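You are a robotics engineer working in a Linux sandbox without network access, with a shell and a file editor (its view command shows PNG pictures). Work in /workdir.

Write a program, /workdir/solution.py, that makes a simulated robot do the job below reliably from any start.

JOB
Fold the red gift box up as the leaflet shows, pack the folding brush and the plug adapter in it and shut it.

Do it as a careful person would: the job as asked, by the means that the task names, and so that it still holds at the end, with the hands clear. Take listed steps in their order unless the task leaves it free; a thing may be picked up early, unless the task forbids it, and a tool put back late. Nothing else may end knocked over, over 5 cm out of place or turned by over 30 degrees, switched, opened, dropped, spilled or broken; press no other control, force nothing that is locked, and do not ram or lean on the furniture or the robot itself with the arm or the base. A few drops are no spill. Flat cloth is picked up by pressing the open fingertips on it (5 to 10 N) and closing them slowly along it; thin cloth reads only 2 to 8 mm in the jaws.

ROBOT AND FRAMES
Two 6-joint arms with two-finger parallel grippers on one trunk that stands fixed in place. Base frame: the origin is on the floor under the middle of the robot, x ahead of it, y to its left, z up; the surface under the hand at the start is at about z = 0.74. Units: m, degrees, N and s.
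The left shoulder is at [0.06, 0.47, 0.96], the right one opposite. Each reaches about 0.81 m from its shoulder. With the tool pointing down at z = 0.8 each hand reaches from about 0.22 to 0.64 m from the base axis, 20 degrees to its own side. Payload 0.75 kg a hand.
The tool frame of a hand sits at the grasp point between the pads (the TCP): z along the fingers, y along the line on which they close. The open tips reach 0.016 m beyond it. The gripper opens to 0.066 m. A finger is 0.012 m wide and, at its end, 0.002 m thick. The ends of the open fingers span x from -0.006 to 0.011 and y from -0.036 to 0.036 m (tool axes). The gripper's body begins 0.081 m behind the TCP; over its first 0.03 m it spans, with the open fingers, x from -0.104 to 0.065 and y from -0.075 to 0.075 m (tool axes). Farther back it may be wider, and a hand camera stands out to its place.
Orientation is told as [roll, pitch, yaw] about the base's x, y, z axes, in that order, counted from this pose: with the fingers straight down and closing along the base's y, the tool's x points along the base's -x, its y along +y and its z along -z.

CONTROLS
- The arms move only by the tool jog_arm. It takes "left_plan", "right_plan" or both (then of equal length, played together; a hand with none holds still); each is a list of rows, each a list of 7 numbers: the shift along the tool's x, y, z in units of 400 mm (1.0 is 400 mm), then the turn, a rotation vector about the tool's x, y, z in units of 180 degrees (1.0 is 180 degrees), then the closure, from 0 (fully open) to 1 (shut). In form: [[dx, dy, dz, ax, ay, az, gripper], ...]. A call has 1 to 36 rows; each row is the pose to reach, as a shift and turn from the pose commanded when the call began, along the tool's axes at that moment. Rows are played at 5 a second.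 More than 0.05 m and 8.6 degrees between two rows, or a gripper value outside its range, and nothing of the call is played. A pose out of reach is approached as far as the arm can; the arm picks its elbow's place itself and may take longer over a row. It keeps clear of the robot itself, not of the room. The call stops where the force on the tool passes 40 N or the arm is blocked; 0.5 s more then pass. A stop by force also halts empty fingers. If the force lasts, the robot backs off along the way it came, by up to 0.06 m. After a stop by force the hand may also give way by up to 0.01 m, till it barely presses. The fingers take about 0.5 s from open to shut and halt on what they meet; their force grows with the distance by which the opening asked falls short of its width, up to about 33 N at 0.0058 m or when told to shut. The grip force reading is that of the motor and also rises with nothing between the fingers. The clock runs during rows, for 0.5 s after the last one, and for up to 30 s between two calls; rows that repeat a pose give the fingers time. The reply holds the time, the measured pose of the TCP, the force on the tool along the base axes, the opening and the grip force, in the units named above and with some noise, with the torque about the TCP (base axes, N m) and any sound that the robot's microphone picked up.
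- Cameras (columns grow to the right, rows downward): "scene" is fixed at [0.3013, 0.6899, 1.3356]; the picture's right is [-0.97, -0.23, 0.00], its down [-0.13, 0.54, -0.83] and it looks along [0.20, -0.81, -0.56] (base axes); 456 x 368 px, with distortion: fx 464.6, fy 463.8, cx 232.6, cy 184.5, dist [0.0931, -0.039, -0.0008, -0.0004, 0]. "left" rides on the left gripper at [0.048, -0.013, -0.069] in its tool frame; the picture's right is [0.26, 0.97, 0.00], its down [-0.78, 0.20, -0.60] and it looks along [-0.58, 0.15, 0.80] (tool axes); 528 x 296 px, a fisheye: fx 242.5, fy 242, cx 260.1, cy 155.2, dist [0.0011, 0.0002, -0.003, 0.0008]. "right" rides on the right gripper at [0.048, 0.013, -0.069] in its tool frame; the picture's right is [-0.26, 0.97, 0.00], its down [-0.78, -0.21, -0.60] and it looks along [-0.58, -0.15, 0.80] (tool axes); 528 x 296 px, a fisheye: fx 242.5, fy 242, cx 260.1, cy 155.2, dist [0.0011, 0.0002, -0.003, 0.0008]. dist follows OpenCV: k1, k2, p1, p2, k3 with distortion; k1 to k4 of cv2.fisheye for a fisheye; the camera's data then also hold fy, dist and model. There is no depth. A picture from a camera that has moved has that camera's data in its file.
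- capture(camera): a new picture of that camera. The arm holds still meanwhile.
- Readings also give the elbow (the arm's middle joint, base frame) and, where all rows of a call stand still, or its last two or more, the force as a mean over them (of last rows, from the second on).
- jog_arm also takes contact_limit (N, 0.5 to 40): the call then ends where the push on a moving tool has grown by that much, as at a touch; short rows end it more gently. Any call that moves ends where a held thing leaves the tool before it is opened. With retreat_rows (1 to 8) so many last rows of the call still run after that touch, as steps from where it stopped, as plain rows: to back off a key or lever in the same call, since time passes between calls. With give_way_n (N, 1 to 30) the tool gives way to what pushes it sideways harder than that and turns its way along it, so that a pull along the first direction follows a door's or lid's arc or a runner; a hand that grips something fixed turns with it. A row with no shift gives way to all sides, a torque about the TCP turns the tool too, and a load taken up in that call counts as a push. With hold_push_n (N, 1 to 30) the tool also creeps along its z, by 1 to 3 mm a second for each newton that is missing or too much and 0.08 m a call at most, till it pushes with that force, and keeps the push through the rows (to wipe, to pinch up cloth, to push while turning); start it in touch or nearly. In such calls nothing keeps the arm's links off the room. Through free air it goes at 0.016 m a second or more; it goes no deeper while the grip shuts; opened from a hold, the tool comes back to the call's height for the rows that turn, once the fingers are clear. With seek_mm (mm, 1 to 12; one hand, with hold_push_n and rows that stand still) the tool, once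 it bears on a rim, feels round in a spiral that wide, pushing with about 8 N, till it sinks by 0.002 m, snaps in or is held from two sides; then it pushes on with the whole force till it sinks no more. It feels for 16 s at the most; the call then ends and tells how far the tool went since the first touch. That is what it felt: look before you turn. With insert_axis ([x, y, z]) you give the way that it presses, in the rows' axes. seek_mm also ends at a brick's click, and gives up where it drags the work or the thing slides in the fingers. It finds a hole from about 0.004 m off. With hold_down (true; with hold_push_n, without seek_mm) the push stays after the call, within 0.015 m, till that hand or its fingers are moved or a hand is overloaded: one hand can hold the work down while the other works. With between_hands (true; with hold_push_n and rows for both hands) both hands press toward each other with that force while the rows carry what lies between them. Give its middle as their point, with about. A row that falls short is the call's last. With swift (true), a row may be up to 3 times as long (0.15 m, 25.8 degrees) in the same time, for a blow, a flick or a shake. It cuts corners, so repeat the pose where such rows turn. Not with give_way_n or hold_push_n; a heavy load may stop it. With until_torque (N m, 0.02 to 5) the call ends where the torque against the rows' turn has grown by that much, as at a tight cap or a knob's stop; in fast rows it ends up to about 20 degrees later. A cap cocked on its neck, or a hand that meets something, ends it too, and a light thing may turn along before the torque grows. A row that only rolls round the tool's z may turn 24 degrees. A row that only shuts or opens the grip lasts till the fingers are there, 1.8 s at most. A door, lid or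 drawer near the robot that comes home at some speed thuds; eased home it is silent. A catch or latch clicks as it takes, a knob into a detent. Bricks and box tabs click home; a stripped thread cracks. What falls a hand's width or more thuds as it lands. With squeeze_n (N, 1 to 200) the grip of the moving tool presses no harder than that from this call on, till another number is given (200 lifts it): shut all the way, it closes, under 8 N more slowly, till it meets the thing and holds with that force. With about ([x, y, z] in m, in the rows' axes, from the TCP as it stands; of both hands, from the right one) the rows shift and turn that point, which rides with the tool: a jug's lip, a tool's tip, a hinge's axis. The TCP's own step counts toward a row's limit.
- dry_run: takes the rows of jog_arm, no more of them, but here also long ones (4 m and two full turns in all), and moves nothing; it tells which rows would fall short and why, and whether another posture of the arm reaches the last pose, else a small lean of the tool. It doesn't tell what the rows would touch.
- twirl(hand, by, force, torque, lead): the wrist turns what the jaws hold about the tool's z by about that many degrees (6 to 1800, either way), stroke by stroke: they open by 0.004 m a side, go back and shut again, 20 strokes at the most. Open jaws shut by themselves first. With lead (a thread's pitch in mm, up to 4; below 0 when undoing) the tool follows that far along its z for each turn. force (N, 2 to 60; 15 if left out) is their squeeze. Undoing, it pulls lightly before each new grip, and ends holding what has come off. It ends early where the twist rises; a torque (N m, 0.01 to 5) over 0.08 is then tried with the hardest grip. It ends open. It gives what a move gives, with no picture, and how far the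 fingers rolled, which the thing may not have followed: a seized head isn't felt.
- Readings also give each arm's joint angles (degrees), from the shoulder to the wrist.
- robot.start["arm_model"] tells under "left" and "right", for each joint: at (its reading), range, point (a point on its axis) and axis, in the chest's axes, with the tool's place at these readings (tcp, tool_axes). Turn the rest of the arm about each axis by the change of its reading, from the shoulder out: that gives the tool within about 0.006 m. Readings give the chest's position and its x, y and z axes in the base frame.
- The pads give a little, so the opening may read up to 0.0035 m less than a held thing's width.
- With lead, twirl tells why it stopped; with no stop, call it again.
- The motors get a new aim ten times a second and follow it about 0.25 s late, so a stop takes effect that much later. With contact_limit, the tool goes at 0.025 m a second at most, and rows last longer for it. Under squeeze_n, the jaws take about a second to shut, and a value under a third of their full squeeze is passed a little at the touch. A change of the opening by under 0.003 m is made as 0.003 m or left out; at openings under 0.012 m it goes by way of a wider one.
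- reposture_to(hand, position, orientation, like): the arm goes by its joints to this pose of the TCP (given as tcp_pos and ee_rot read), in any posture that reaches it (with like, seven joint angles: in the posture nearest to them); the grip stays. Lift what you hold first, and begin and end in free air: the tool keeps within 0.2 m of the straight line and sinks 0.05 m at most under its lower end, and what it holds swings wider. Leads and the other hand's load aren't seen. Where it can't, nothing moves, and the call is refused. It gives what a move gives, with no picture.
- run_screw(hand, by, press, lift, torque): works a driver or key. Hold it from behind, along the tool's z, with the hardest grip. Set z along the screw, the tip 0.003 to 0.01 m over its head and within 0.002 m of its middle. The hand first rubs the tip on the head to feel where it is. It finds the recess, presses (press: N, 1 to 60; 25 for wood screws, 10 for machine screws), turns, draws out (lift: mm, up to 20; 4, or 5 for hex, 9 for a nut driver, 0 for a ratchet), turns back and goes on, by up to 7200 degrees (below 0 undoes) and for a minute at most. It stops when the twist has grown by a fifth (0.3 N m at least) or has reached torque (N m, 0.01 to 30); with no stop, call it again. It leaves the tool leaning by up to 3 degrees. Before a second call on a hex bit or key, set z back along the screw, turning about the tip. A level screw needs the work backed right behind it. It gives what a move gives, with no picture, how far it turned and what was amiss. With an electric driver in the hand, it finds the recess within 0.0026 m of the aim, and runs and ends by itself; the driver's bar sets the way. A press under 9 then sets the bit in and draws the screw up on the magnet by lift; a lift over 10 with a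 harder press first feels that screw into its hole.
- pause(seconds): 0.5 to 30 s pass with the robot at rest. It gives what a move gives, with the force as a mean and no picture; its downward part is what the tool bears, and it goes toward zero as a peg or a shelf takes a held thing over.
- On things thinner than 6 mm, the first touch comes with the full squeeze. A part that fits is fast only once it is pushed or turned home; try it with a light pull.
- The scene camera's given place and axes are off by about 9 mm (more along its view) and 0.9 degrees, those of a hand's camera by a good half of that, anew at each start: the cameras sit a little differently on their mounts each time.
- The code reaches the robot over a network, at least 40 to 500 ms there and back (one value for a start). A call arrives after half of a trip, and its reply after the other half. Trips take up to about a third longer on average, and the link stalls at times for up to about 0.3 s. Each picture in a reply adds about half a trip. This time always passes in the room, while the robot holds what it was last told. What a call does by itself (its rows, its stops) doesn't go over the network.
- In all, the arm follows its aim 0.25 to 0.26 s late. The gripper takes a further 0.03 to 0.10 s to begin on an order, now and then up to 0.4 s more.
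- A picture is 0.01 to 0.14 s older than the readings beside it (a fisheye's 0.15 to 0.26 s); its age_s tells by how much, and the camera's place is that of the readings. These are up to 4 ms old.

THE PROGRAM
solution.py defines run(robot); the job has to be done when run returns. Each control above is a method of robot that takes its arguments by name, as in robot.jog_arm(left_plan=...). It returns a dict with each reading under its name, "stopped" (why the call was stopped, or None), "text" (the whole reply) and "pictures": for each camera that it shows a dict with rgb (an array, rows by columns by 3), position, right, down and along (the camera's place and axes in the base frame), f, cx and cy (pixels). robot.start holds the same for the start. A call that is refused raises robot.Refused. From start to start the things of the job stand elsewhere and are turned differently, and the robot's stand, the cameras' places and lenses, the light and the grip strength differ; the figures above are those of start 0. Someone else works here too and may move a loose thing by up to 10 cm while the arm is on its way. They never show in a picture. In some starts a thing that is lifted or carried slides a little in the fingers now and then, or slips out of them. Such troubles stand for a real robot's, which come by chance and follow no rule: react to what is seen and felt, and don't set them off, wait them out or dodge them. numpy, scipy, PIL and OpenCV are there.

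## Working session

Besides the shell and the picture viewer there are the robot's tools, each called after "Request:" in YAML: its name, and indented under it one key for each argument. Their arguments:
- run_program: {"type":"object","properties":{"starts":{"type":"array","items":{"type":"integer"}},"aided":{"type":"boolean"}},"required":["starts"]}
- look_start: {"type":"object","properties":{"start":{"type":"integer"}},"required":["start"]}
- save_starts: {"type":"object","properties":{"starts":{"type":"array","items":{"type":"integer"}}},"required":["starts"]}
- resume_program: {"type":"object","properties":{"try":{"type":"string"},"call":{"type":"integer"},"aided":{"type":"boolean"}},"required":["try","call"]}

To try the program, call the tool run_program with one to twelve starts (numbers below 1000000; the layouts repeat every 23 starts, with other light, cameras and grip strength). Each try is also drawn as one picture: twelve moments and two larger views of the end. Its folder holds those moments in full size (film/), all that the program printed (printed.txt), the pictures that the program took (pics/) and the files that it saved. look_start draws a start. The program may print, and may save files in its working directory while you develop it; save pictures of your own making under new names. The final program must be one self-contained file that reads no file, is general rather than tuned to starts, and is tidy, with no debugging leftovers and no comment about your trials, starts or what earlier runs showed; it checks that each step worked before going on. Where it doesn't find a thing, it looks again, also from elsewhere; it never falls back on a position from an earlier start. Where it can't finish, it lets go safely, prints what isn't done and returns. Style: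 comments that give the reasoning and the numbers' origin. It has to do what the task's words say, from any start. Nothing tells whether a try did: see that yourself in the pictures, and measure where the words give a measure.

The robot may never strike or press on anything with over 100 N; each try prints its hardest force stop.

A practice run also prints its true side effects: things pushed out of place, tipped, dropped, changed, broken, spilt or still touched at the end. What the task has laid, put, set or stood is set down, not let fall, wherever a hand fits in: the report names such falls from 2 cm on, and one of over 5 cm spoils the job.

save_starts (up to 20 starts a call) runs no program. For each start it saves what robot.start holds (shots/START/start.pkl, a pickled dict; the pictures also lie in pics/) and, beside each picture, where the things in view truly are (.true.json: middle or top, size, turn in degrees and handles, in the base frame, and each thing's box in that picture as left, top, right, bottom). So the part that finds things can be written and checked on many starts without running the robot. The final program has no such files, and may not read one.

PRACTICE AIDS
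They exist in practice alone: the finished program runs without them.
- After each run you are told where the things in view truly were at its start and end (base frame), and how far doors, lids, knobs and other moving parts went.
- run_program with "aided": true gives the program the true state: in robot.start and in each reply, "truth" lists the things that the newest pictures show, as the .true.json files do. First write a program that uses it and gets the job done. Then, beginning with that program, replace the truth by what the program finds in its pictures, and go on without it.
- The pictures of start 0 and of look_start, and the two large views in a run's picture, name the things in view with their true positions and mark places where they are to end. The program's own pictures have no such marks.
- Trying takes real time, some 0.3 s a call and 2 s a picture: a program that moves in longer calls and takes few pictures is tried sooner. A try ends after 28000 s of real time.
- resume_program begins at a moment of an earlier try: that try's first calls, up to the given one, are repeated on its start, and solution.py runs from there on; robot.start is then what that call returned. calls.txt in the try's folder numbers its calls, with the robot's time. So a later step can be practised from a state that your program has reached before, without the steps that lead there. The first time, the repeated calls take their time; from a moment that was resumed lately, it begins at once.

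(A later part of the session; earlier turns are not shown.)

View /workdir/v/a.png

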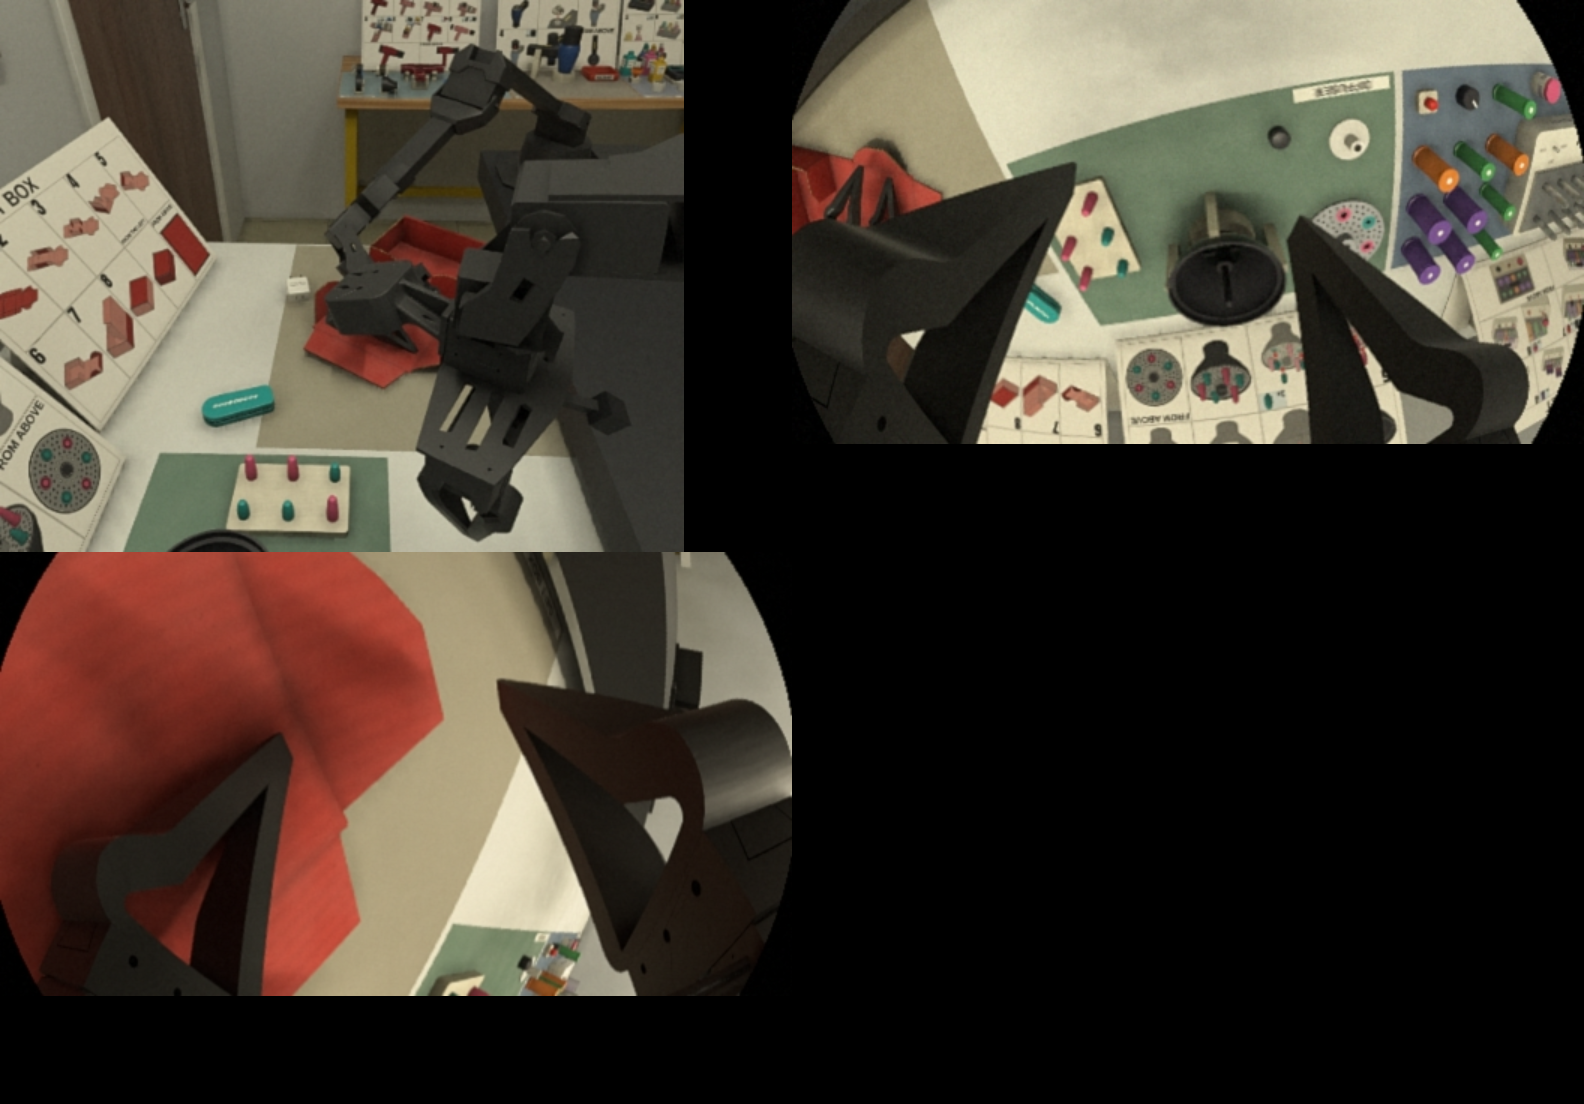

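```bash
cd /workdir && ls && wc -l src/*.py && cat src/fold.py
```

```text
cal1.pkl
cal5.pkl
cal6.pkl
d.txt
dev.py
devlib.py
devrun.py
draw.py
e.py
ed.py
exp.py
exp2.py
exp3.py
exp4.py
exp_wings.py
explib.py
f1.txt
f2.txt
fake.py
fk.sh
full.py
lg.sh
lib.py
mk.sh
mont.py
old
old2
pics
resume.pkl
rs.py
runs
shots
sm.sh
solution.py
src
st.sh
start0
t.py
t1.py
t2.py
t3.py
t_g.py
t_g2.py
t_ortho.py
v
   268 src/arm.py
   229 src/bench.py
   110 src/box.py
    71 src/calibrate.py
   339 src/fold.py
   128 src/geo.py
   109 src/items.py
    35 src/main.py
   261 src/pack.py
    75 src/room.py
    54 src/shape.py
   154 src/shut.py
   286 src/station.py
   222 src/vision.py
  2341 total


# ----------------------------------------------------------------- folding
# A crease that is held for 5 s keeps about 0.63 of its bend beyond 8 degrees, so all
# that has to stay up by itself is bent well past its place.

SET = 25                          # rows that make those 5 s
LOW = -1.4                        # the roll at which, as the wrist gives, both fingertips bear: on card and on the table
SPINS = 1, -1                     # which finger is the inner one
# A panel's length out from its crease, and the places along the crease where it can be taken (mm).
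SPANS = {"right_side": (57, (0, -40, 40)), "left_side": (57, (0, -40, 40)), "right_wing": (50, (202,)),
         "left_wing": (50, (-202,)), "flap": (48.4, (0, -15, 15))}
BASE_PLACES = list(product((-25, 0, 25), (0, 15, 30, 45)))
TABS = 2
END_PLACES = [(0, 165), (0, 210), (0, -155)]


class Spot(namedtuple("Spot", "name spin along")):
    """A place and way round to take a panel that lies on the table."""

    def at(self, roll, gap, out=-3, up=0):
        return straddle(FLAT.hinge(self.name), roll, gap, self.spin, out, self.along, up)

    @property
    def pinch(self):
        return self.at(0, CARD, -CARD / 2)

    @property
    def poses(self):
        """The extremes of levering it up."""
        return self.at(*np.transpose([(0, 66, -3, 65), (-4, 66, -3, 0), (25, 60, -3, 0), (48, 66, -3, 0),
                                      (48, 45, -3, 0), (0, 4, -3, 0)]))


def spots(*names):
    return [Spot(name, spin, along) for name in names for along in SPANS[name][1] for spin in SPINS]


def rest_angle(bend):
    return 0.63 * (bend - 8)


def span_of(box, name):
    """How far a panel reaches out from its crease, and how high (mm)."""
    angle = np.radians(box[name])
    return SPANS[name][0] * np.cos(angle) + CARD * np.sin(angle), SPANS[name][0] * np.sin(angle)


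def stroke(bench, arm, spot, gap, inset, pull):
    """Bend a panel up that lies too low for a finger to get under it.

    One fingertip presses inside the crease while the other clamps the far edge, and the hand
    rolls up about the first. Both hold by friction alone, of about half their force. So the
    hand presses hard, squeezes little, and pulls inward, which loads the edge but not the tip.
    """
    name, at = spot.name, spot.at
    bench.anchor(arm, at(LOW, gap, -inset))
    bench.work(arm, *at(np.linspace(LOW, 20, 9), gap, -inset), push=pull - 21 * Z)
    # If the fingers have closed in, the edge has slipped off or the panel stands up already.
    top = 48 if arm.gap > gap - 12 else 20
    # By now the crease has broken, and takes less force.
    bench.work(arm, *at(np.linspace(20, top, 10), gap, -inset), push=pull - 16 * Z, hold=SET - 5)
    if arm.gap > 1:
        beyond = np.degrees(np.arccos(np.clip((arm.gap - 0.6 * inset + 1) / SPANS[name][0], 0, 1)))
        bench.expect(**{name: max(rest_angle(top + beyond - 4), bench.box[name])})
    # The fingers open faster than the arm rises, so it stops pressing first.
    bench.work(arm, at(top, gap, -inset, 2), gap=min(arm.gap + 3, 66), hold=2)
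    bench.work(arm, at(top, 66, -inset, 3), gap=66, hold=3)
    bench.work(arm, at(10, 66, -inset, 6))
    bench.leave(arm, bench.box.pose @ at(0, 66, -inset, 65))
    bench.look()


def stand_up(bench, arm, spot):
    """Get a panel upright and pinched at its root.

    From about 30 degrees on, its edge slides up the pad, and shutting the fingers is enough.
    """
    name, at = spot.name, spot.at
    for _ in range(6):
        pull = -3.5 * (bench.box.pose @ FLAT.hinge(name))[:3, 0]
        span, height = span_of(bench.box, name)
        steep = bench.box[name] > 38
        inset = 5 if steep else min((66 - span) / 2, 8)
        wide = min(span + 16, 66)
        bench.approach(arm, at(LOW, wide, -inset, 25 + height), wide)
        bench.work(arm, at(LOW, wide, -inset), step=0.008)
        bench.go(arm, arm.goal, push=16 if steep else 21, hold=1)
        bench.expect(**{name: bench.box[name]})
        if steep:
            break
        gap = bench.grip(arm, bench.box.pose @ at(LOW, span + inset - 0.5, -inset), 6, push=pull - 21 * Z, least=span - 6)
        if gap < 1.2:
            raise Trouble("the edge was missed")
        if gap < span - 1 - height / 6:
            break
        stroke(bench, arm, spot, gap, inset, pull)
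    else:
        raise Trouble("the panel did not come up")
    for gap in np.linspace(min(span, arm.gap - 6), 8, 4)[:4 * (arm.gap > 14)]:
        bench.work(arm, at(0, gap, -4), gap=gap, push=16, hold=1, squeeze_n=12)
    if not 1.2 < bench.grip(arm, bench.box.pose @ spot.pinch, 12, push=3) < 8:
        raise Trouble("the panel did not stand up between the fingers")
    bench.anchor(arm, spot.pinch)


def raise_panel(bench, names):
    """Stand a side or a wing up and lean it in by 45 degrees."""
    arm, spot, _ = bench.station([Way(spot, spot.poses, 66, rising=family(spot.name)) for spot in spots(*names)])
    stand_up(bench, arm, spot)
    bench.expect(**{spot.name: 72})
    bench.work(arm, *spot.at(np.linspace(0, 45, 10), CARD, -CARD / 2, 4), push=2, hold=SET)
    bench.work(arm, spot.at(0, CARD, -3, 2))
    bench.release(arm, 50, bench.box.pose @ spot.at(0, 50, -8, 2))
    bench.leave(arm, bench.box.pose @ spot.at(0, 50, -8, 65))


def overbend_side(bench, names):
    """Push a side over to 152 degrees with one pad, 47 mm from the crease: then it stays upright."""
    def at(name, spin, angle):
        x, _, z = np.moveaxis(1000 * apply(turn(1, -np.asarray(angle)), mm(47, 0, -CARD / 2)), -1, 0)
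        return straddle(bench.box.hinge(name), 0, 40, spin, x - 40, 0, z - CARD / 2)

    ways = [Way((name, spin), np.array([move(0, 0, 35) @ at(name, spin, 45), *at(name, spin, (45, 90, 152))]), 40)
            for name, spin in product(names, SPINS)]
    arm, (name, spin), hold = bench.station(ways, holds([bench.box], END_PLACES, 40))
    bench.hold(bench.other(arm), hold, 6)
    start = bench.box[name] - 14
    bench.approach(arm, move(0, 0, 35) @ at(name, spin, start), 40)
    bench.expect(**{name: 89}, **{ear: -14 for ear in EARS if PANELS[ear].parent == name})
    bench.work(arm, *at(name, spin, np.linspace(start, 135, 11)))
    down = (bench.box.pose @ bench.box.hinge(name) @ turn(1, -152))[:3, 2]
    bench.work(arm, at(name, spin, 152), push=12 * down, step=0.003, hold=SET + 5)
    bench.work(arm, *at(name, spin, np.linspace(135, 75, 8)))
    bench.leave(arm)
    bench.leave(bench.other(arm))


def on_ear(box, name, spin, depth):
    """A pinch on an ear from above, 38 mm from its crease and `depth` below its top."""
    x, y = np.sign(PANELS[name].corners[0])
    axes = np.transpose([-x * spin * Y, spin * Z, -x * X])
    return box.frames()[name] @ move(x * (146.5 - depth), y * (63.2 + 38), CARD / 2) @ pose(axes) @ FINGERTIP


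def fold_ear(bench, names):
    """Swing an ear in to 150 degrees."""
    def at(name, spin, angle, side=88):
        return on_ear(bench.box.but(**{PANELS[name].parent: side, name: angle}), name, spin, 13)

    ways = [Way((name, spin), np.array([move(0, 0, 30) @ at(name, spin, -14), *at(name, spin, np.linspace(-14, 150, 8)),
                                        move(0, 0, 35) @ at(name, spin, 90)]), 26)
            for name, spin in product(names, SPINS)]
    arm, (name, spin), hold = bench.station(ways, holds([bench.box], END_PLACES, 40))
    bench.hold(bench.other(arm), hold, 6)
    start = bench.box[name]
    first = at(name, spin, start, bench.box[PANELS[name].parent])
    bench.approach(arm, move(0, 0, 30) @ first, 30)
    bench.work(arm, first, step=0.008)
    if not 1.2 < bench.grip(arm, arm.goal, 8) < 6:
        raise Trouble("the ear was missed")
    bench.expect(**{name: 89})
    bench.work(arm, *at(name, spin, np.linspace(start, 150, 22)), push=1, hold=SET)
    bench.work(arm, *at(name, spin, np.linspace(150, 90, 8)), push=1)
    bench.release(arm, 20)
    bench.leave(arm)
    bench.leave(bench.other(arm))


def crease_front(bench, _):
    """Tip the box forward by a front ear, so that the table bends the front wall.

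    Levering it up like the sides would break the inner wall's crease first; a broken crease
    takes all further bend, and the wall would then jam on the floor instead of rolling over.
    """
    def tipped(angle):
        return CREASES["front"] @ turn(1, angle) @ inv(CREASES["front"])

    def at(name, spin):
        return on_ear(bench.box, name, spin, 30)

    top = 45
    swept = apply(tipped(np.linspace(10, top, 6)), bench.box.points(family("back"))).reshape(-1, 3)

    def clear(name, spin):
        return lambda arm, frame: arm.clearance(arm.ik(frame @ tipped(top) @ at(name, spin)), CARD, apply(frame, swept)) > 15

    ways = [Way((name, spin), np.array([move(0, 0, 45) @ at(name, spin), *tipped(np.linspace(0, top, 4)) @ at(name, spin)]),
                20, rising=PANELS, suits=clear(name, spin))
            for name, spin in product(("right_front_ear", "left_front_ear"), SPINS)]
    arm, choice, _ = bench.station(ways)
    bench.park(bench.other(arm))
    bench.approach(arm, move(0, 0, 45) @ at(*choice), 24)
    bench.work(arm, at(*choice), step=0.008)
    if not 1.2 < bench.grip(arm, arm.goal, 25) < 6:
        raise Trouble("the ear was missed")
    bench.expect(front=rest_angle(top))
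    bench.work(arm, *tipped(np.linspace(0, top, 16)) @ at(*choice), push=4, hold=SET)
    bench.work(arm, *tipped(np.linspace(top, 0, 16)) @ at(*choice), push=2)
    bench.release(arm, 24)
    bench.leave(arm, move(0, 0, 45) @ arm.goal)


# Rolling the inner wall over: angles of front, rim and inner wall; the hand's roll; the outer
# finger's distance from the front wall; the inner finger's place on the inner wall.
ROLL_OVER = np.array([(62, 0, 0, 28, 50, 36), (88, 20, 8, 28, 35, 36), (84, 66, 10, 28, 10, 42),
                      (84, 83, 15, 25, 4, 44), (86, 90, 25, 14, 3, 45), (88, 95, 35, 0, 3, 47),
                      (88, 95, 50, 0, 4, 49), (88, 95, 64, 0, 4, 50)], float)
# The same after a try in vain, from when the front wall has been pushed upright.
ROLL_AGAIN = np.array([(90, 50, 42, 32, 0, 44), (90, 62, 50, 18, 0, 45), (90, 78, 58, 4, 0, 47),
                       (89, 90, 68, 0, 1, 50)], float)


def cupping(box, spin, keys):
    """One finger behind the front wall and the other on the inner wall's back. Gives poses and gaps."""
    front, rim, inner, roll, free, reach = keys.T
    frames = box.but(front=front, rim=rim, inner=inner).frames()
    tip = frames["inner"] @ move(0, -PANELS["inner"].distance - reach, 0)
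    height = 1000 * (inv(frames["front"]) @ tip)[:, 2, 3]
    gaps = np.minimum(64, (height + free) / np.cos(np.radians(roll - 90 + front)))
    return straddle(pose(p=tip[:, :3, 3]) @ turn(2, -90), -roll, gaps, spin), gaps


def across_front(spin, gap, along=0, up=9):
    """The outer fingertip at the foot of the front wall, the other `gap` farther in."""
    return straddle(move(along, gap - 70, up) @ turn(2, -90), 0, gap, spin)


def scooping(spin, front, gap):
    """The flat front wall's far edge on a pad, 20 mm from the fingertip, with the hand leaning out."""
    edge = Box(front=front).frames()["inner"] @ move(0, -187, 0)
    return straddle(pose(p=edge[..., :3, 3]) @ turn(2, -90), -28, gap, spin) @ move(0, 0, 20)


def hooking(spin, front):
    """The outer fingertip low behind a leaning front wall, the other high over the inner wall."""
    roll, y = 45 - max(front - 45, 0) / 4, -68 - 72 * np.cos(np.radians(front))
    return straddle(move(0, y, 30) @ turn(0, roll) @ move(0, 64, 0) @ turn(0, -roll) @ turn(2, -90), -roll, 64, spin)


def roll_inner_wall(bench, _):
    """Raise the front wall and roll the inner wall over the ears.

    A try in vain leaves the inner wall hooked over and its creases too soft to draw the front
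    wall up; then the outer finger has to push that wall up, and the holder has to stay longer.
    """
    def entry(spin):
        if hooked:
            return [hooking(spin, box["front"]) @ move(0, 0, -60), hooking(spin, box["front"])]
        return move(0, -10, [30, 0]) @ scooping(spin, start, 4)

    box = bench.box
    start, hooked = np.clip(box["front"] - 5, 14, 50), box["rim"] + box["inner"] > 60
    keys = ROLL_AGAIN if hooked else ROLL_OVER
    ways = [Way(spin, np.array([*entry(spin), *cupping(box, spin, keys)[0], across_front(spin, 9),
                                across_front(spin, 30, up=80)]), 64, slice(6), family("front")) for spin in SPINS]
    states = [box.but(front=front, rim=rim, inner=inner + 5) for front, rim, inner, *_ in steps(keys[1:4], 2)]
    arm, spin, hold = bench.station(ways, holds(states, BASE_PLACES, 10))
    bench.hold(bench.other(arm), hold, 18 if hooked else 12)
    bench.approach(arm, entry(spin)[0], 64 if hooked else 4)
    bench.work(arm, entry(spin)[1])
    inward = 7 * hooked * bench.box.pose[:3, 1]
    if hooked:
        bench.work(arm, hooking(spin, 90), step=0.005, push=inward)
    else:
        bench.expect(front=rest_angle(58))
        bench.work(arm, *scooping(spin, np.linspace(start, 50, 8), 4))
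        bench.work(arm, scooping(spin, 58, 50), gap=50, hold=2)
    for k in range(len(keys) - 1):
        bench.expect(**{name: max(box[name], rest_angle(bend)) for name, bend in zip(family("front"), keys[k + 1])})
        poses, gaps = cupping(box, spin, np.linspace(keys[k], keys[k + 1], 7)[1:])
        bench.play(arm, arm.ik(bench.box.pose @ poses), gap=gaps, hold=2, push=inward - 3 * (k > 1) * Z)
        if k == 2:                # the wall is now between the fingers, and needs the holder's room
            bench.leave(bench.other(arm))
            bench.park(bench.other(arm))
    press_home(bench, arm, spin)


def press_home(bench, arm, spin, along=0):
    """Shut the fingers on the double wall, which slides the tabs over their slots, and press them in."""
    for gap in (30, 25, 20, 16, 12.5):
        bench.work(arm, across_front(spin, gap, along), gap=gap, step=0.004, hold=2)
    # The tabs scrape over the floor, which takes the whole squeeze; easing it lets the wall slip up the pad.
    for _ in range(4):
        if bench.grip(arm, bench.box.pose @ across_front(spin, 9, along), 40, least=10) < 11:
            break
        bench.go(arm, arm.goal, gap=arm.gap + 4, hold=2)
    if not 6 < arm.gap < 11:
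        raise Trouble("the inner wall did not come to the front wall")
    bench.expect(inner=rest_angle(108))
    for up, force in ((8, 8), (7, 14), (6, 19), (5, 23), (4, 27)):
        if bench.clicks < TABS:
            bench.work(arm, across_front(spin, 9, along, up), push=force, step=0.002, hold=3)
    if bench.clicks:
        bench.expect(front=90, rim=82, inner=98)
    bench.work(arm, across_front(spin, 9, along), hold=2)
    bench.release(arm, 26)
    bench.leave(arm, move(0, 0, 75) @ arm.goal)


def press_tabs(bench, _):
    """Take the double wall anew, if possible at another place, when a tab has not clicked."""
    places = np.random.default_rng(round(bench.reply["time_s"])).permutation([-45, 0, 45])[:2]
    ways = [Way((spin, along), np.array([across_front(spin, 44, along, up) for up in (80, 9)]), 44)
            for spin, along in product(SPINS, places)]
    arm, (spin, along), _ = bench.station(ways)
    bench.approach(arm, move(0, -5, 0) @ across_front(spin, 44, along, 80), 44)
    bench.work(arm, move(0, -5, 0) @ across_front(spin, 44, along))
    press_home(bench, arm, spin, along)


def swung(crease, grip, angle, roll, outward=0.0):
    """A pinch with its fingertips carried round a crease by `angle`, but the hand rolled by only `roll`."""
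    axis = FLAT.hinge(crease) @ move(0, 0, -CARD / 2)
    tips = inv(axis) @ grip @ inv(FINGERTIP)
    place = apply(turn(1, -angle) @ move(outward, 0, 0), tips[:3, 3])
    return axis @ pose(p=place) @ turn(1, -roll) @ pose(tips[:3, :3]) @ FINGERTIP


def raise_back(bench, _):
    """Stand the flap up and lift lid and back wall by it; the lid's own crease stays flat."""
    def at(spot, angle, roll=0.0):
        return swung("back", spot.pinch, angle, roll, np.minimum(angle / 3, 3))

    ways = [Way(spot, np.array([*spot.poses, *at(spot, np.linspace(0, 95, 6)),
                                at(spot, 42, 52), at(spot, 44, 15) @ move(0, 0, -60)]), CARD, slice(6, None),
                family("back")) for spot in spots("flap")]
    states = [bench.box.but(back=back, lid=8, flap=0) for back in (0, 70, 82, 94)]
    arm, spot, hold = bench.station(ways, holds(states, BASE_PLACES, 10))
    stand_up(bench, arm, spot)
    bench.hold(bench.other(arm), hold, 8)
    bench.expect(flap=52, back=40, lid=2)
    bench.work(arm, *at(spot, np.linspace(0, 94, 30)), hold=SET)
    # On the way up the flap was bent back, so it is set again on the way down.
    bench.work(arm, *at(spot, np.linspace(94, 55, 10)), *at(spot, *np.linspace((55, 0), (42, 52), 12).T), hold=SET)
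    bench.work(arm, *at(spot, 44, np.linspace(48, 15, 6)))
    bench.release(arm, 40)
    bench.leave(arm, arm.goal @ move(0, 0, -60))
    bench.leave(bench.other(arm))
```

```bash
cd /workdir && cat src/station.py
```

```text
# ------------------------------------------------ where and how to do a step
# The arms reach only parts of the blank, so each step offers its ways as paths in the box's
# frame, and the box is moved when none of them can be followed where it lies.

# `shared` picks the poses during which the other hand holds the box; `rising` names the panels
# that leave the table; `suits` may rule out arms and places.
Way = namedtuple("Way", "choice poses gap shared rising suits", defaults=[slice(None), (), lambda arm, frame: True])
Plan = namedtuple("Plan", "merit arm way hold")
ENOUGH, PLENTY = 6, 20            # degrees or mm to spare along a way


def straddle(hinge, roll, gap, spin, out=0, along=0, up=0):
    """One fingertip at a crease and the other `gap` farther out, rolled up about the first."""
    return (hinge @ move(out, along, up) @ turn(1, -roll) @ turn(2, -90 * spin) @ DOWN
            @ move(0, spin * gap / 2, 0) @ FINGERTIP)


def pressing(place, heading, tilt, spin, gap):
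    """The fingertips down on a place (mm), the hand leaning back from `heading`."""
    T = move(*place) @ turn(2, heading) @ turn(1, -tilt) @ DOWN @ turn(2, spin) @ FINGERTIP
    return move(0, 0, place[2] - 1000 * apply(T, np.vstack(hand_parts(gap)[:2]))[:, 2].min()) @ T


def raised(box):
    """Points on the card that stands off the table."""
    points = box.points()
    return points[points[:, 2] > 0.008]


def off_stand(frames, points):
    """Distance (mm) of card from the robot's stand, which overhangs the table: only flat card fits under it."""
    return 1000 * (apply(frames, points)[..., 0].min(-1, initial=1) - STAND[0])


def holds(boxes, places, gap, tilts=(12, 22, 32)):
    """Ways to press the blank down at one of the places, clear of its walls in each of these states."""
    walls, ways = np.vstack([raised(box) for box in boxes]), []
    for place, heading, tilt, spin in product(places, range(0, 360, 15), tilts, (0, 180)):
        T = pressing((*place, CARD), heading, tilt, spin, gap)
        poses = np.array([T @ move(0, 0, -30), T])
        if hand_distance(poses, gap, walls).min() > 4:
            ways.append(Way(None, poses, gap))
    return ways


def wall_grips(box):
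    """Ways to pinch a standing wall from above: over it, around it and shut on it."""
    ways = []
    for name, spin in product(SIDES + ["front"] * int(box.locked), (1, -1)):
        thick, lean = 10 if name == "front" else CARD, 57 * np.cos(np.radians(box[name]))
        inside, gap = min(lean, 0) + CARD / 2 - thick - 8, abs(lean) + thick + 16
        poses = np.array([straddle(box.hinge(name), 0, gap, spin, inside, up=up) for up in (70, 12)]
                         + [straddle(box.hinge(name), 0, thick, spin, CARD / 2 - thick, up=12)])
        if box[name] > 55 and hand_distance(poses, gap, box.points(family("lid"))).min() > 10:
            ways.append(Way(name, poses, gap))
    return ways


def partners(way, offers):
    """The other hand's offers that keep clear of a way: the ways, their poses and their distances."""
    if offers is None:
        return None
    poses = np.array([offer.poses for offer in offers])
    hand = apply(way.poses[way.shared], hand_points(way.gap)).reshape(-1, 3)
    room = np.array([hand_distance(offer.poses[-1], offer.gap, hand) for offer in offers])
    keep = np.flatnonzero(room > 5)
    return [offers[k] for k in keep], poses[keep], room[keep]


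class Worker(Bench):
    """Chooses among ways, moves the box to suit them, and has the moves that all steps share."""

    holder = None                 # the arm that last held the box down
    failures = 0                  # how often the present step has been tried in vain
    berth = 4                     # mm by which the card is to pass other things

    def ease(self, arm, T, gap, scenery):
        """What the arm has to spare along true poses: to its limits, the stand, the table's edge and things."""
        q = arm.ik(T)
        slack = arm.slack(q)
        if slack < 0:
            return slack
        return min(slack, arm.off_stand(q, gap).min() + 5, 1000 * (T[:, 1, 3].min() - self.edge) - 15,
                   hand_distance(T, gap, scenery).min() - 4)

    def plan(self, frame, options, scenery):
        """The best arm, way and hold with the box at `frame`, or None."""
        best = Plan(0, None, None, None)
        for arm, (way, offers) in product(self.arms, options):
            ease = min(self.ease(arm, frame @ way.poses, way.gap, scenery), PLENTY)
            if ease < ENOUGH or off_stand(frame, self.box.points(way.rising)) < 0 or not way.suits(arm, frame):
                continue
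            if offers is None:
                best = max(best, Plan(ease + PLENTY, arm, way, None), key=lambda plan: plan.merit)
                continue
            other, (hold_ways, poses, room) = self.other(arm), offers
            joints, room = other.ik(frame @ poses), np.minimum(room, PLENTY)
            slack = np.minimum(other.slack(joints), ease)
            bounds = (slack + room) * (slack >= ENOUGH)
            for k in np.argsort(-bounds)[:8]:
                if bounds[k] > best.merit:
                    hold = hold_ways[k]
                    both = min(ease, self.ease(other, frame @ hold.poses, hold.gap, scenery))
                    links = np.vstack(other.parts(joints[k, -1], hold.gap)[-2:])
                    free = np.all(arm.clearance(arm.ik(frame @ way.poses[way.shared]), way.gap, links) > 10)
                    if free and both >= ENOUGH and both + room[k] > best.merit:
                        best = Plan(both + room[k], arm, way, hold)
        return best if best.arm else None

    def better_place(self, options, scenery):
        """The places by which to slide the box, weighing the way against what is then to spare; or None."""
        box, distance = self.box, distance_map(scenery)
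        card = box.points()
        low = card[card[:, 2] < 0.07]
        walls = card[(card[:, 2] > 0.008) & (card[:, 2] < STAND[1] - TABLE)]

        def margins(frames):
            points = apply(frames, low)
            # Flat panels may jut 25 mm over the table's edge, and reach 65 mm under the stand.
            return np.stack([distance[cells_of(points)].min(-1) - self.berth,
                             1000 * (points[..., 1].min(-1) - self.edge) + 25,
                             off_stand(frames, low) + 65, off_stand(frames, walls)], -1)

        def free(start, end):
            return np.all(margins(polyline([start, end], 0.005, 1)) > now - 1)

        def cost_from(place):
            return np.hypot(x - place["x"], y - place["y"]) / 25 + np.abs(wrap(yaw - place["yaw"])) / (10 if box.locked else 4)

        # A flat blank can be dragged but not turned: the fingertips have too little leverage on it.
        yaws = range(-180, 180, 10) if wall_grips(box) else [box["yaw"]]
        x, y, yaw = np.array(list(product(range(250, 460, 15), range(-290, 200, 20), yaws))).T
        places, cost, now = box.but(x=x, y=y, yaw=yaw).pose, cost_from(box), np.minimum(margins(box.pose), 0)
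        room, best, blocked = np.zeros(len(places)), (-np.inf, None), (-np.inf, None)
        for batch in np.array_split(np.argsort(cost), 60):
            if 2 * PLENTY - cost[batch[0]] < best[0]:
                break
            room[batch] = margins(places[batch]).min(-1)
            batch = batch[room[batch] > 0]
            slack = np.max([arm.slack(arm.ik(places[batch, None] @ way.poses))
                            * (off_stand(places[batch], box.points(way.rising)[::2]) > 6)
                            for arm, (way, _) in product(self.arms, options)], 0)
            for k, spare, price in zip(batch, slack, cost[batch] + np.maximum(15 - room[batch], 0) / 3):
                if spare >= ENOUGH + 2 and min(spare, PLENTY) + PLENTY - price > best[0]:
                    plan = self.plan(places[k], options, scenery)
                    if plan and plan.merit - price > best[0] and free(box.pose, places[k]):
                        best = plan.merit - price, [places[k]]
                    elif plan and plan.merit - price > blocked[0]:
                        blocked = plan.merit - price, places[k]
        if best[1] is None and blocked[1] is not None:
            # There is no straight way, so the box goes by a roomy place between.
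            detours = np.argsort(cost + cost_from(box.at(blocked[1])) - np.minimum(room, 20) / 4)
            return next(([via, blocked[1]] for via in places[detours[room[detours] > 0][:600]]
                         if free(via, blocked[1]) and free(box.pose, via)), None)
        return best[1]

    def shift_box(self, goal, scenery):
        """Slide the box toward a pose, as far as one grip goes: by a wall or, while flat, by pressing on it."""
        path, best = polyline([self.box.pose, goal], 0.012, 3), ((1, 0),)
        for grips in (wall_grips(self.box), holds([self.box], [(0, 0), (0, 185)][:1 + (not self.box["back"])], 66, (12,))):
            for arm, grip in product(self.arms, grips):
                if self.ease(arm, path[0] @ grip.poses, grip.gap, scenery) > 2:
                    eases = np.array([self.ease(arm, F @ grip.poses, grip.gap, scenery) for F in path] + [0])
                    count = np.argmax(eases <= 2)
                    best = max(best, ((count, eases[:count].min()), arm, grip), key=lambda entry: entry[0])
            if best[0][0] > 1:
                break
        else:
            raise Trouble("the box cannot be taken hold of to move it")
        (count, _), arm, grip = best
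        self.clear_for(arm, path[:count] @ grip.poses[-1], grip.gap)
        self.approach(arm, grip.poses[0], grip.gap)
        self.work(arm, grip.poses[1])
        F = path[count - 1]
        if grip.choice:
            if self.grip(arm, self.box.pose @ grip.poses[2], 15) < 1.2:
                raise Trouble("the wall was missed")
            try:
                self.go(arm, *path[1:count] @ grip.poses[2], hold=2)
            finally:
                if apart(arm.now, F @ grip.poses[2])[0] > 0.006:
                    self.berth += 8       # it has run into something that the survey made too small
                self.box = self.box.at(arm.now @ inv(grip.poses[2]))
        else:
            # Fingertips slip on card unless they press hard, and then they lag: so they also push ahead.
            self.go(arm, arm.goal, push=8, hold=1)
            ahead = (F @ grip.poses[1] - arm.goal)[:3, 3]
            self.go(arm, *path[1:count] @ grip.poses[1], push=3.5 * unit(ahead) - 8 * Z, degrees=3, hold=2)
            self.box = self.box.at(F)
        self.release(arm, grip.gap, self.box.pose @ grip.poses[1])
        self.leave(arm, self.box.pose @ grip.poses[0])
        self.look()

    def station(self, ways, offers=None):
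        """Choose an arm and one of the ways, and for the other arm one of the offers; move the box if need be."""
        if self.failures > 1:     # the way that seems best has not worked, so others get their turn
            ways = [ways[k] for k in np.random.default_rng(self.failures).permutation(len(ways))[::2]]
        options = [(way, partners(way, offers)) for way in ways]
        options = [(way, offers) for way, offers in options if offers is None or offers[0]]
        for _ in range(7):
            scenery = self.scenery()
            plan = self.plan(self.box.pose, options, scenery)
            if plan:
                self.clear_for(plan.arm, self.box.pose @ plan.way.poses, plan.way.gap)
                return plan.arm, plan.way.choice, plan.hold
            if places := self.better_place(options, scenery):
                self.shift_box(places[0], scenery)
            elif not make_room(self, options):
                break
        raise Trouble("the box cannot be got to where the next step is within reach")

    # ---- shared moves

    def clear_for(self, arm, poses, gap):
        """Send the other hand away if it is near this arm's path."""
        other, q = self.other(arm), arm.ik(poses)
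        if not other.busy and hand_distance(other.goal, other.gap, np.vstack([np.vstack(arm.parts(k, gap)) for k in q])) < 40:
            self.park(other)

    def work(self, arm, *poses, **how):
        """Follow poses in the box's frame."""
        self.go(arm, *self.box.pose @ np.array(poses), **how)

    def approach(self, arm, T, gap):
        """Come to a pose in the box's frame and, unless the other hand has the box, make sure it is there."""
        self.reach(arm, self.box.pose @ T, gap)
        arm.busy = True
        if not self.other(arm).busy:
            self.glance(arm)

    def hold(self, arm, way, force):
        self.holder = arm
        self.approach(arm, way.poses[0], way.gap)
        self.work(arm, way.poses[1], step=0.008)
        self.go(arm, arm.goal, push=force, hold=1)

    def grip(self, arm, T, squeeze, push=0.0, least=4):
        """Shut the fingers with that force (N) till they go no farther or are within `least`. Gives the opening."""
        for _ in range(6):
            before = arm.gap
            self.go(arm, T, gap=0, push=push, hold=4, squeeze_n=squeeze)
            if abs(arm.gap - before) < 1.5 or arm.gap < least:
                break
        return arm.gap

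    def release(self, arm, gap, T=None):
        if abs(arm.gap - gap) > 3:
            self.go(arm, arm.goal if T is None else T, gap=gap, hold=5, squeeze_n=200)

    def leave(self, arm, T=None):
        """Draw the hand off, by default along its fingers."""
        self.go(arm, arm.goal @ move(0, 0, -40) if T is None else T)
        arm.busy = False

    def anchor(self, arm, T):
        """The hand has drawn the blank along, and stands at that pose in its frame."""
        shift = 1000 * (arm.now - self.box.pose @ T)[:, 3]
        self.box = self.box.but(x=self.box["x"] + shift[0], y=self.box["y"] + shift[1])

    def back_off(self):
        """After trouble: let go of the card and get the hands off it."""
        for arm in sorted(self.arms, key=lambda arm: arm is self.holder):
            moves = [lambda: self.release(arm, min(arm.gap + 16, 66)), lambda: self.leave(arm),
                     lambda: self.go(arm, move(0, 0, 40) @ arm.goal)]
            for step in moves * arm.busy:
                try:
                    step()
                except Trouble:
                    pass
            arm.busy = False

    def persist(self, step, names, done):
        """Repeat a step, which sees to one of the names, until a look shows all of them done."""
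        self.failures = 0
        while todo := [name for name in names if not done(name)]:
            if self.failures > 5:
                raise Trouble(f"it did not work with: {', '.join(todo)}".replace("_", " "))
            try:
                step(self, todo)
            except Trouble as trouble:
                print(f"Starting the step over: {trouble}.")
                self.back_off()
            self.look()
            self.failures += not any(map(done, todo))
```

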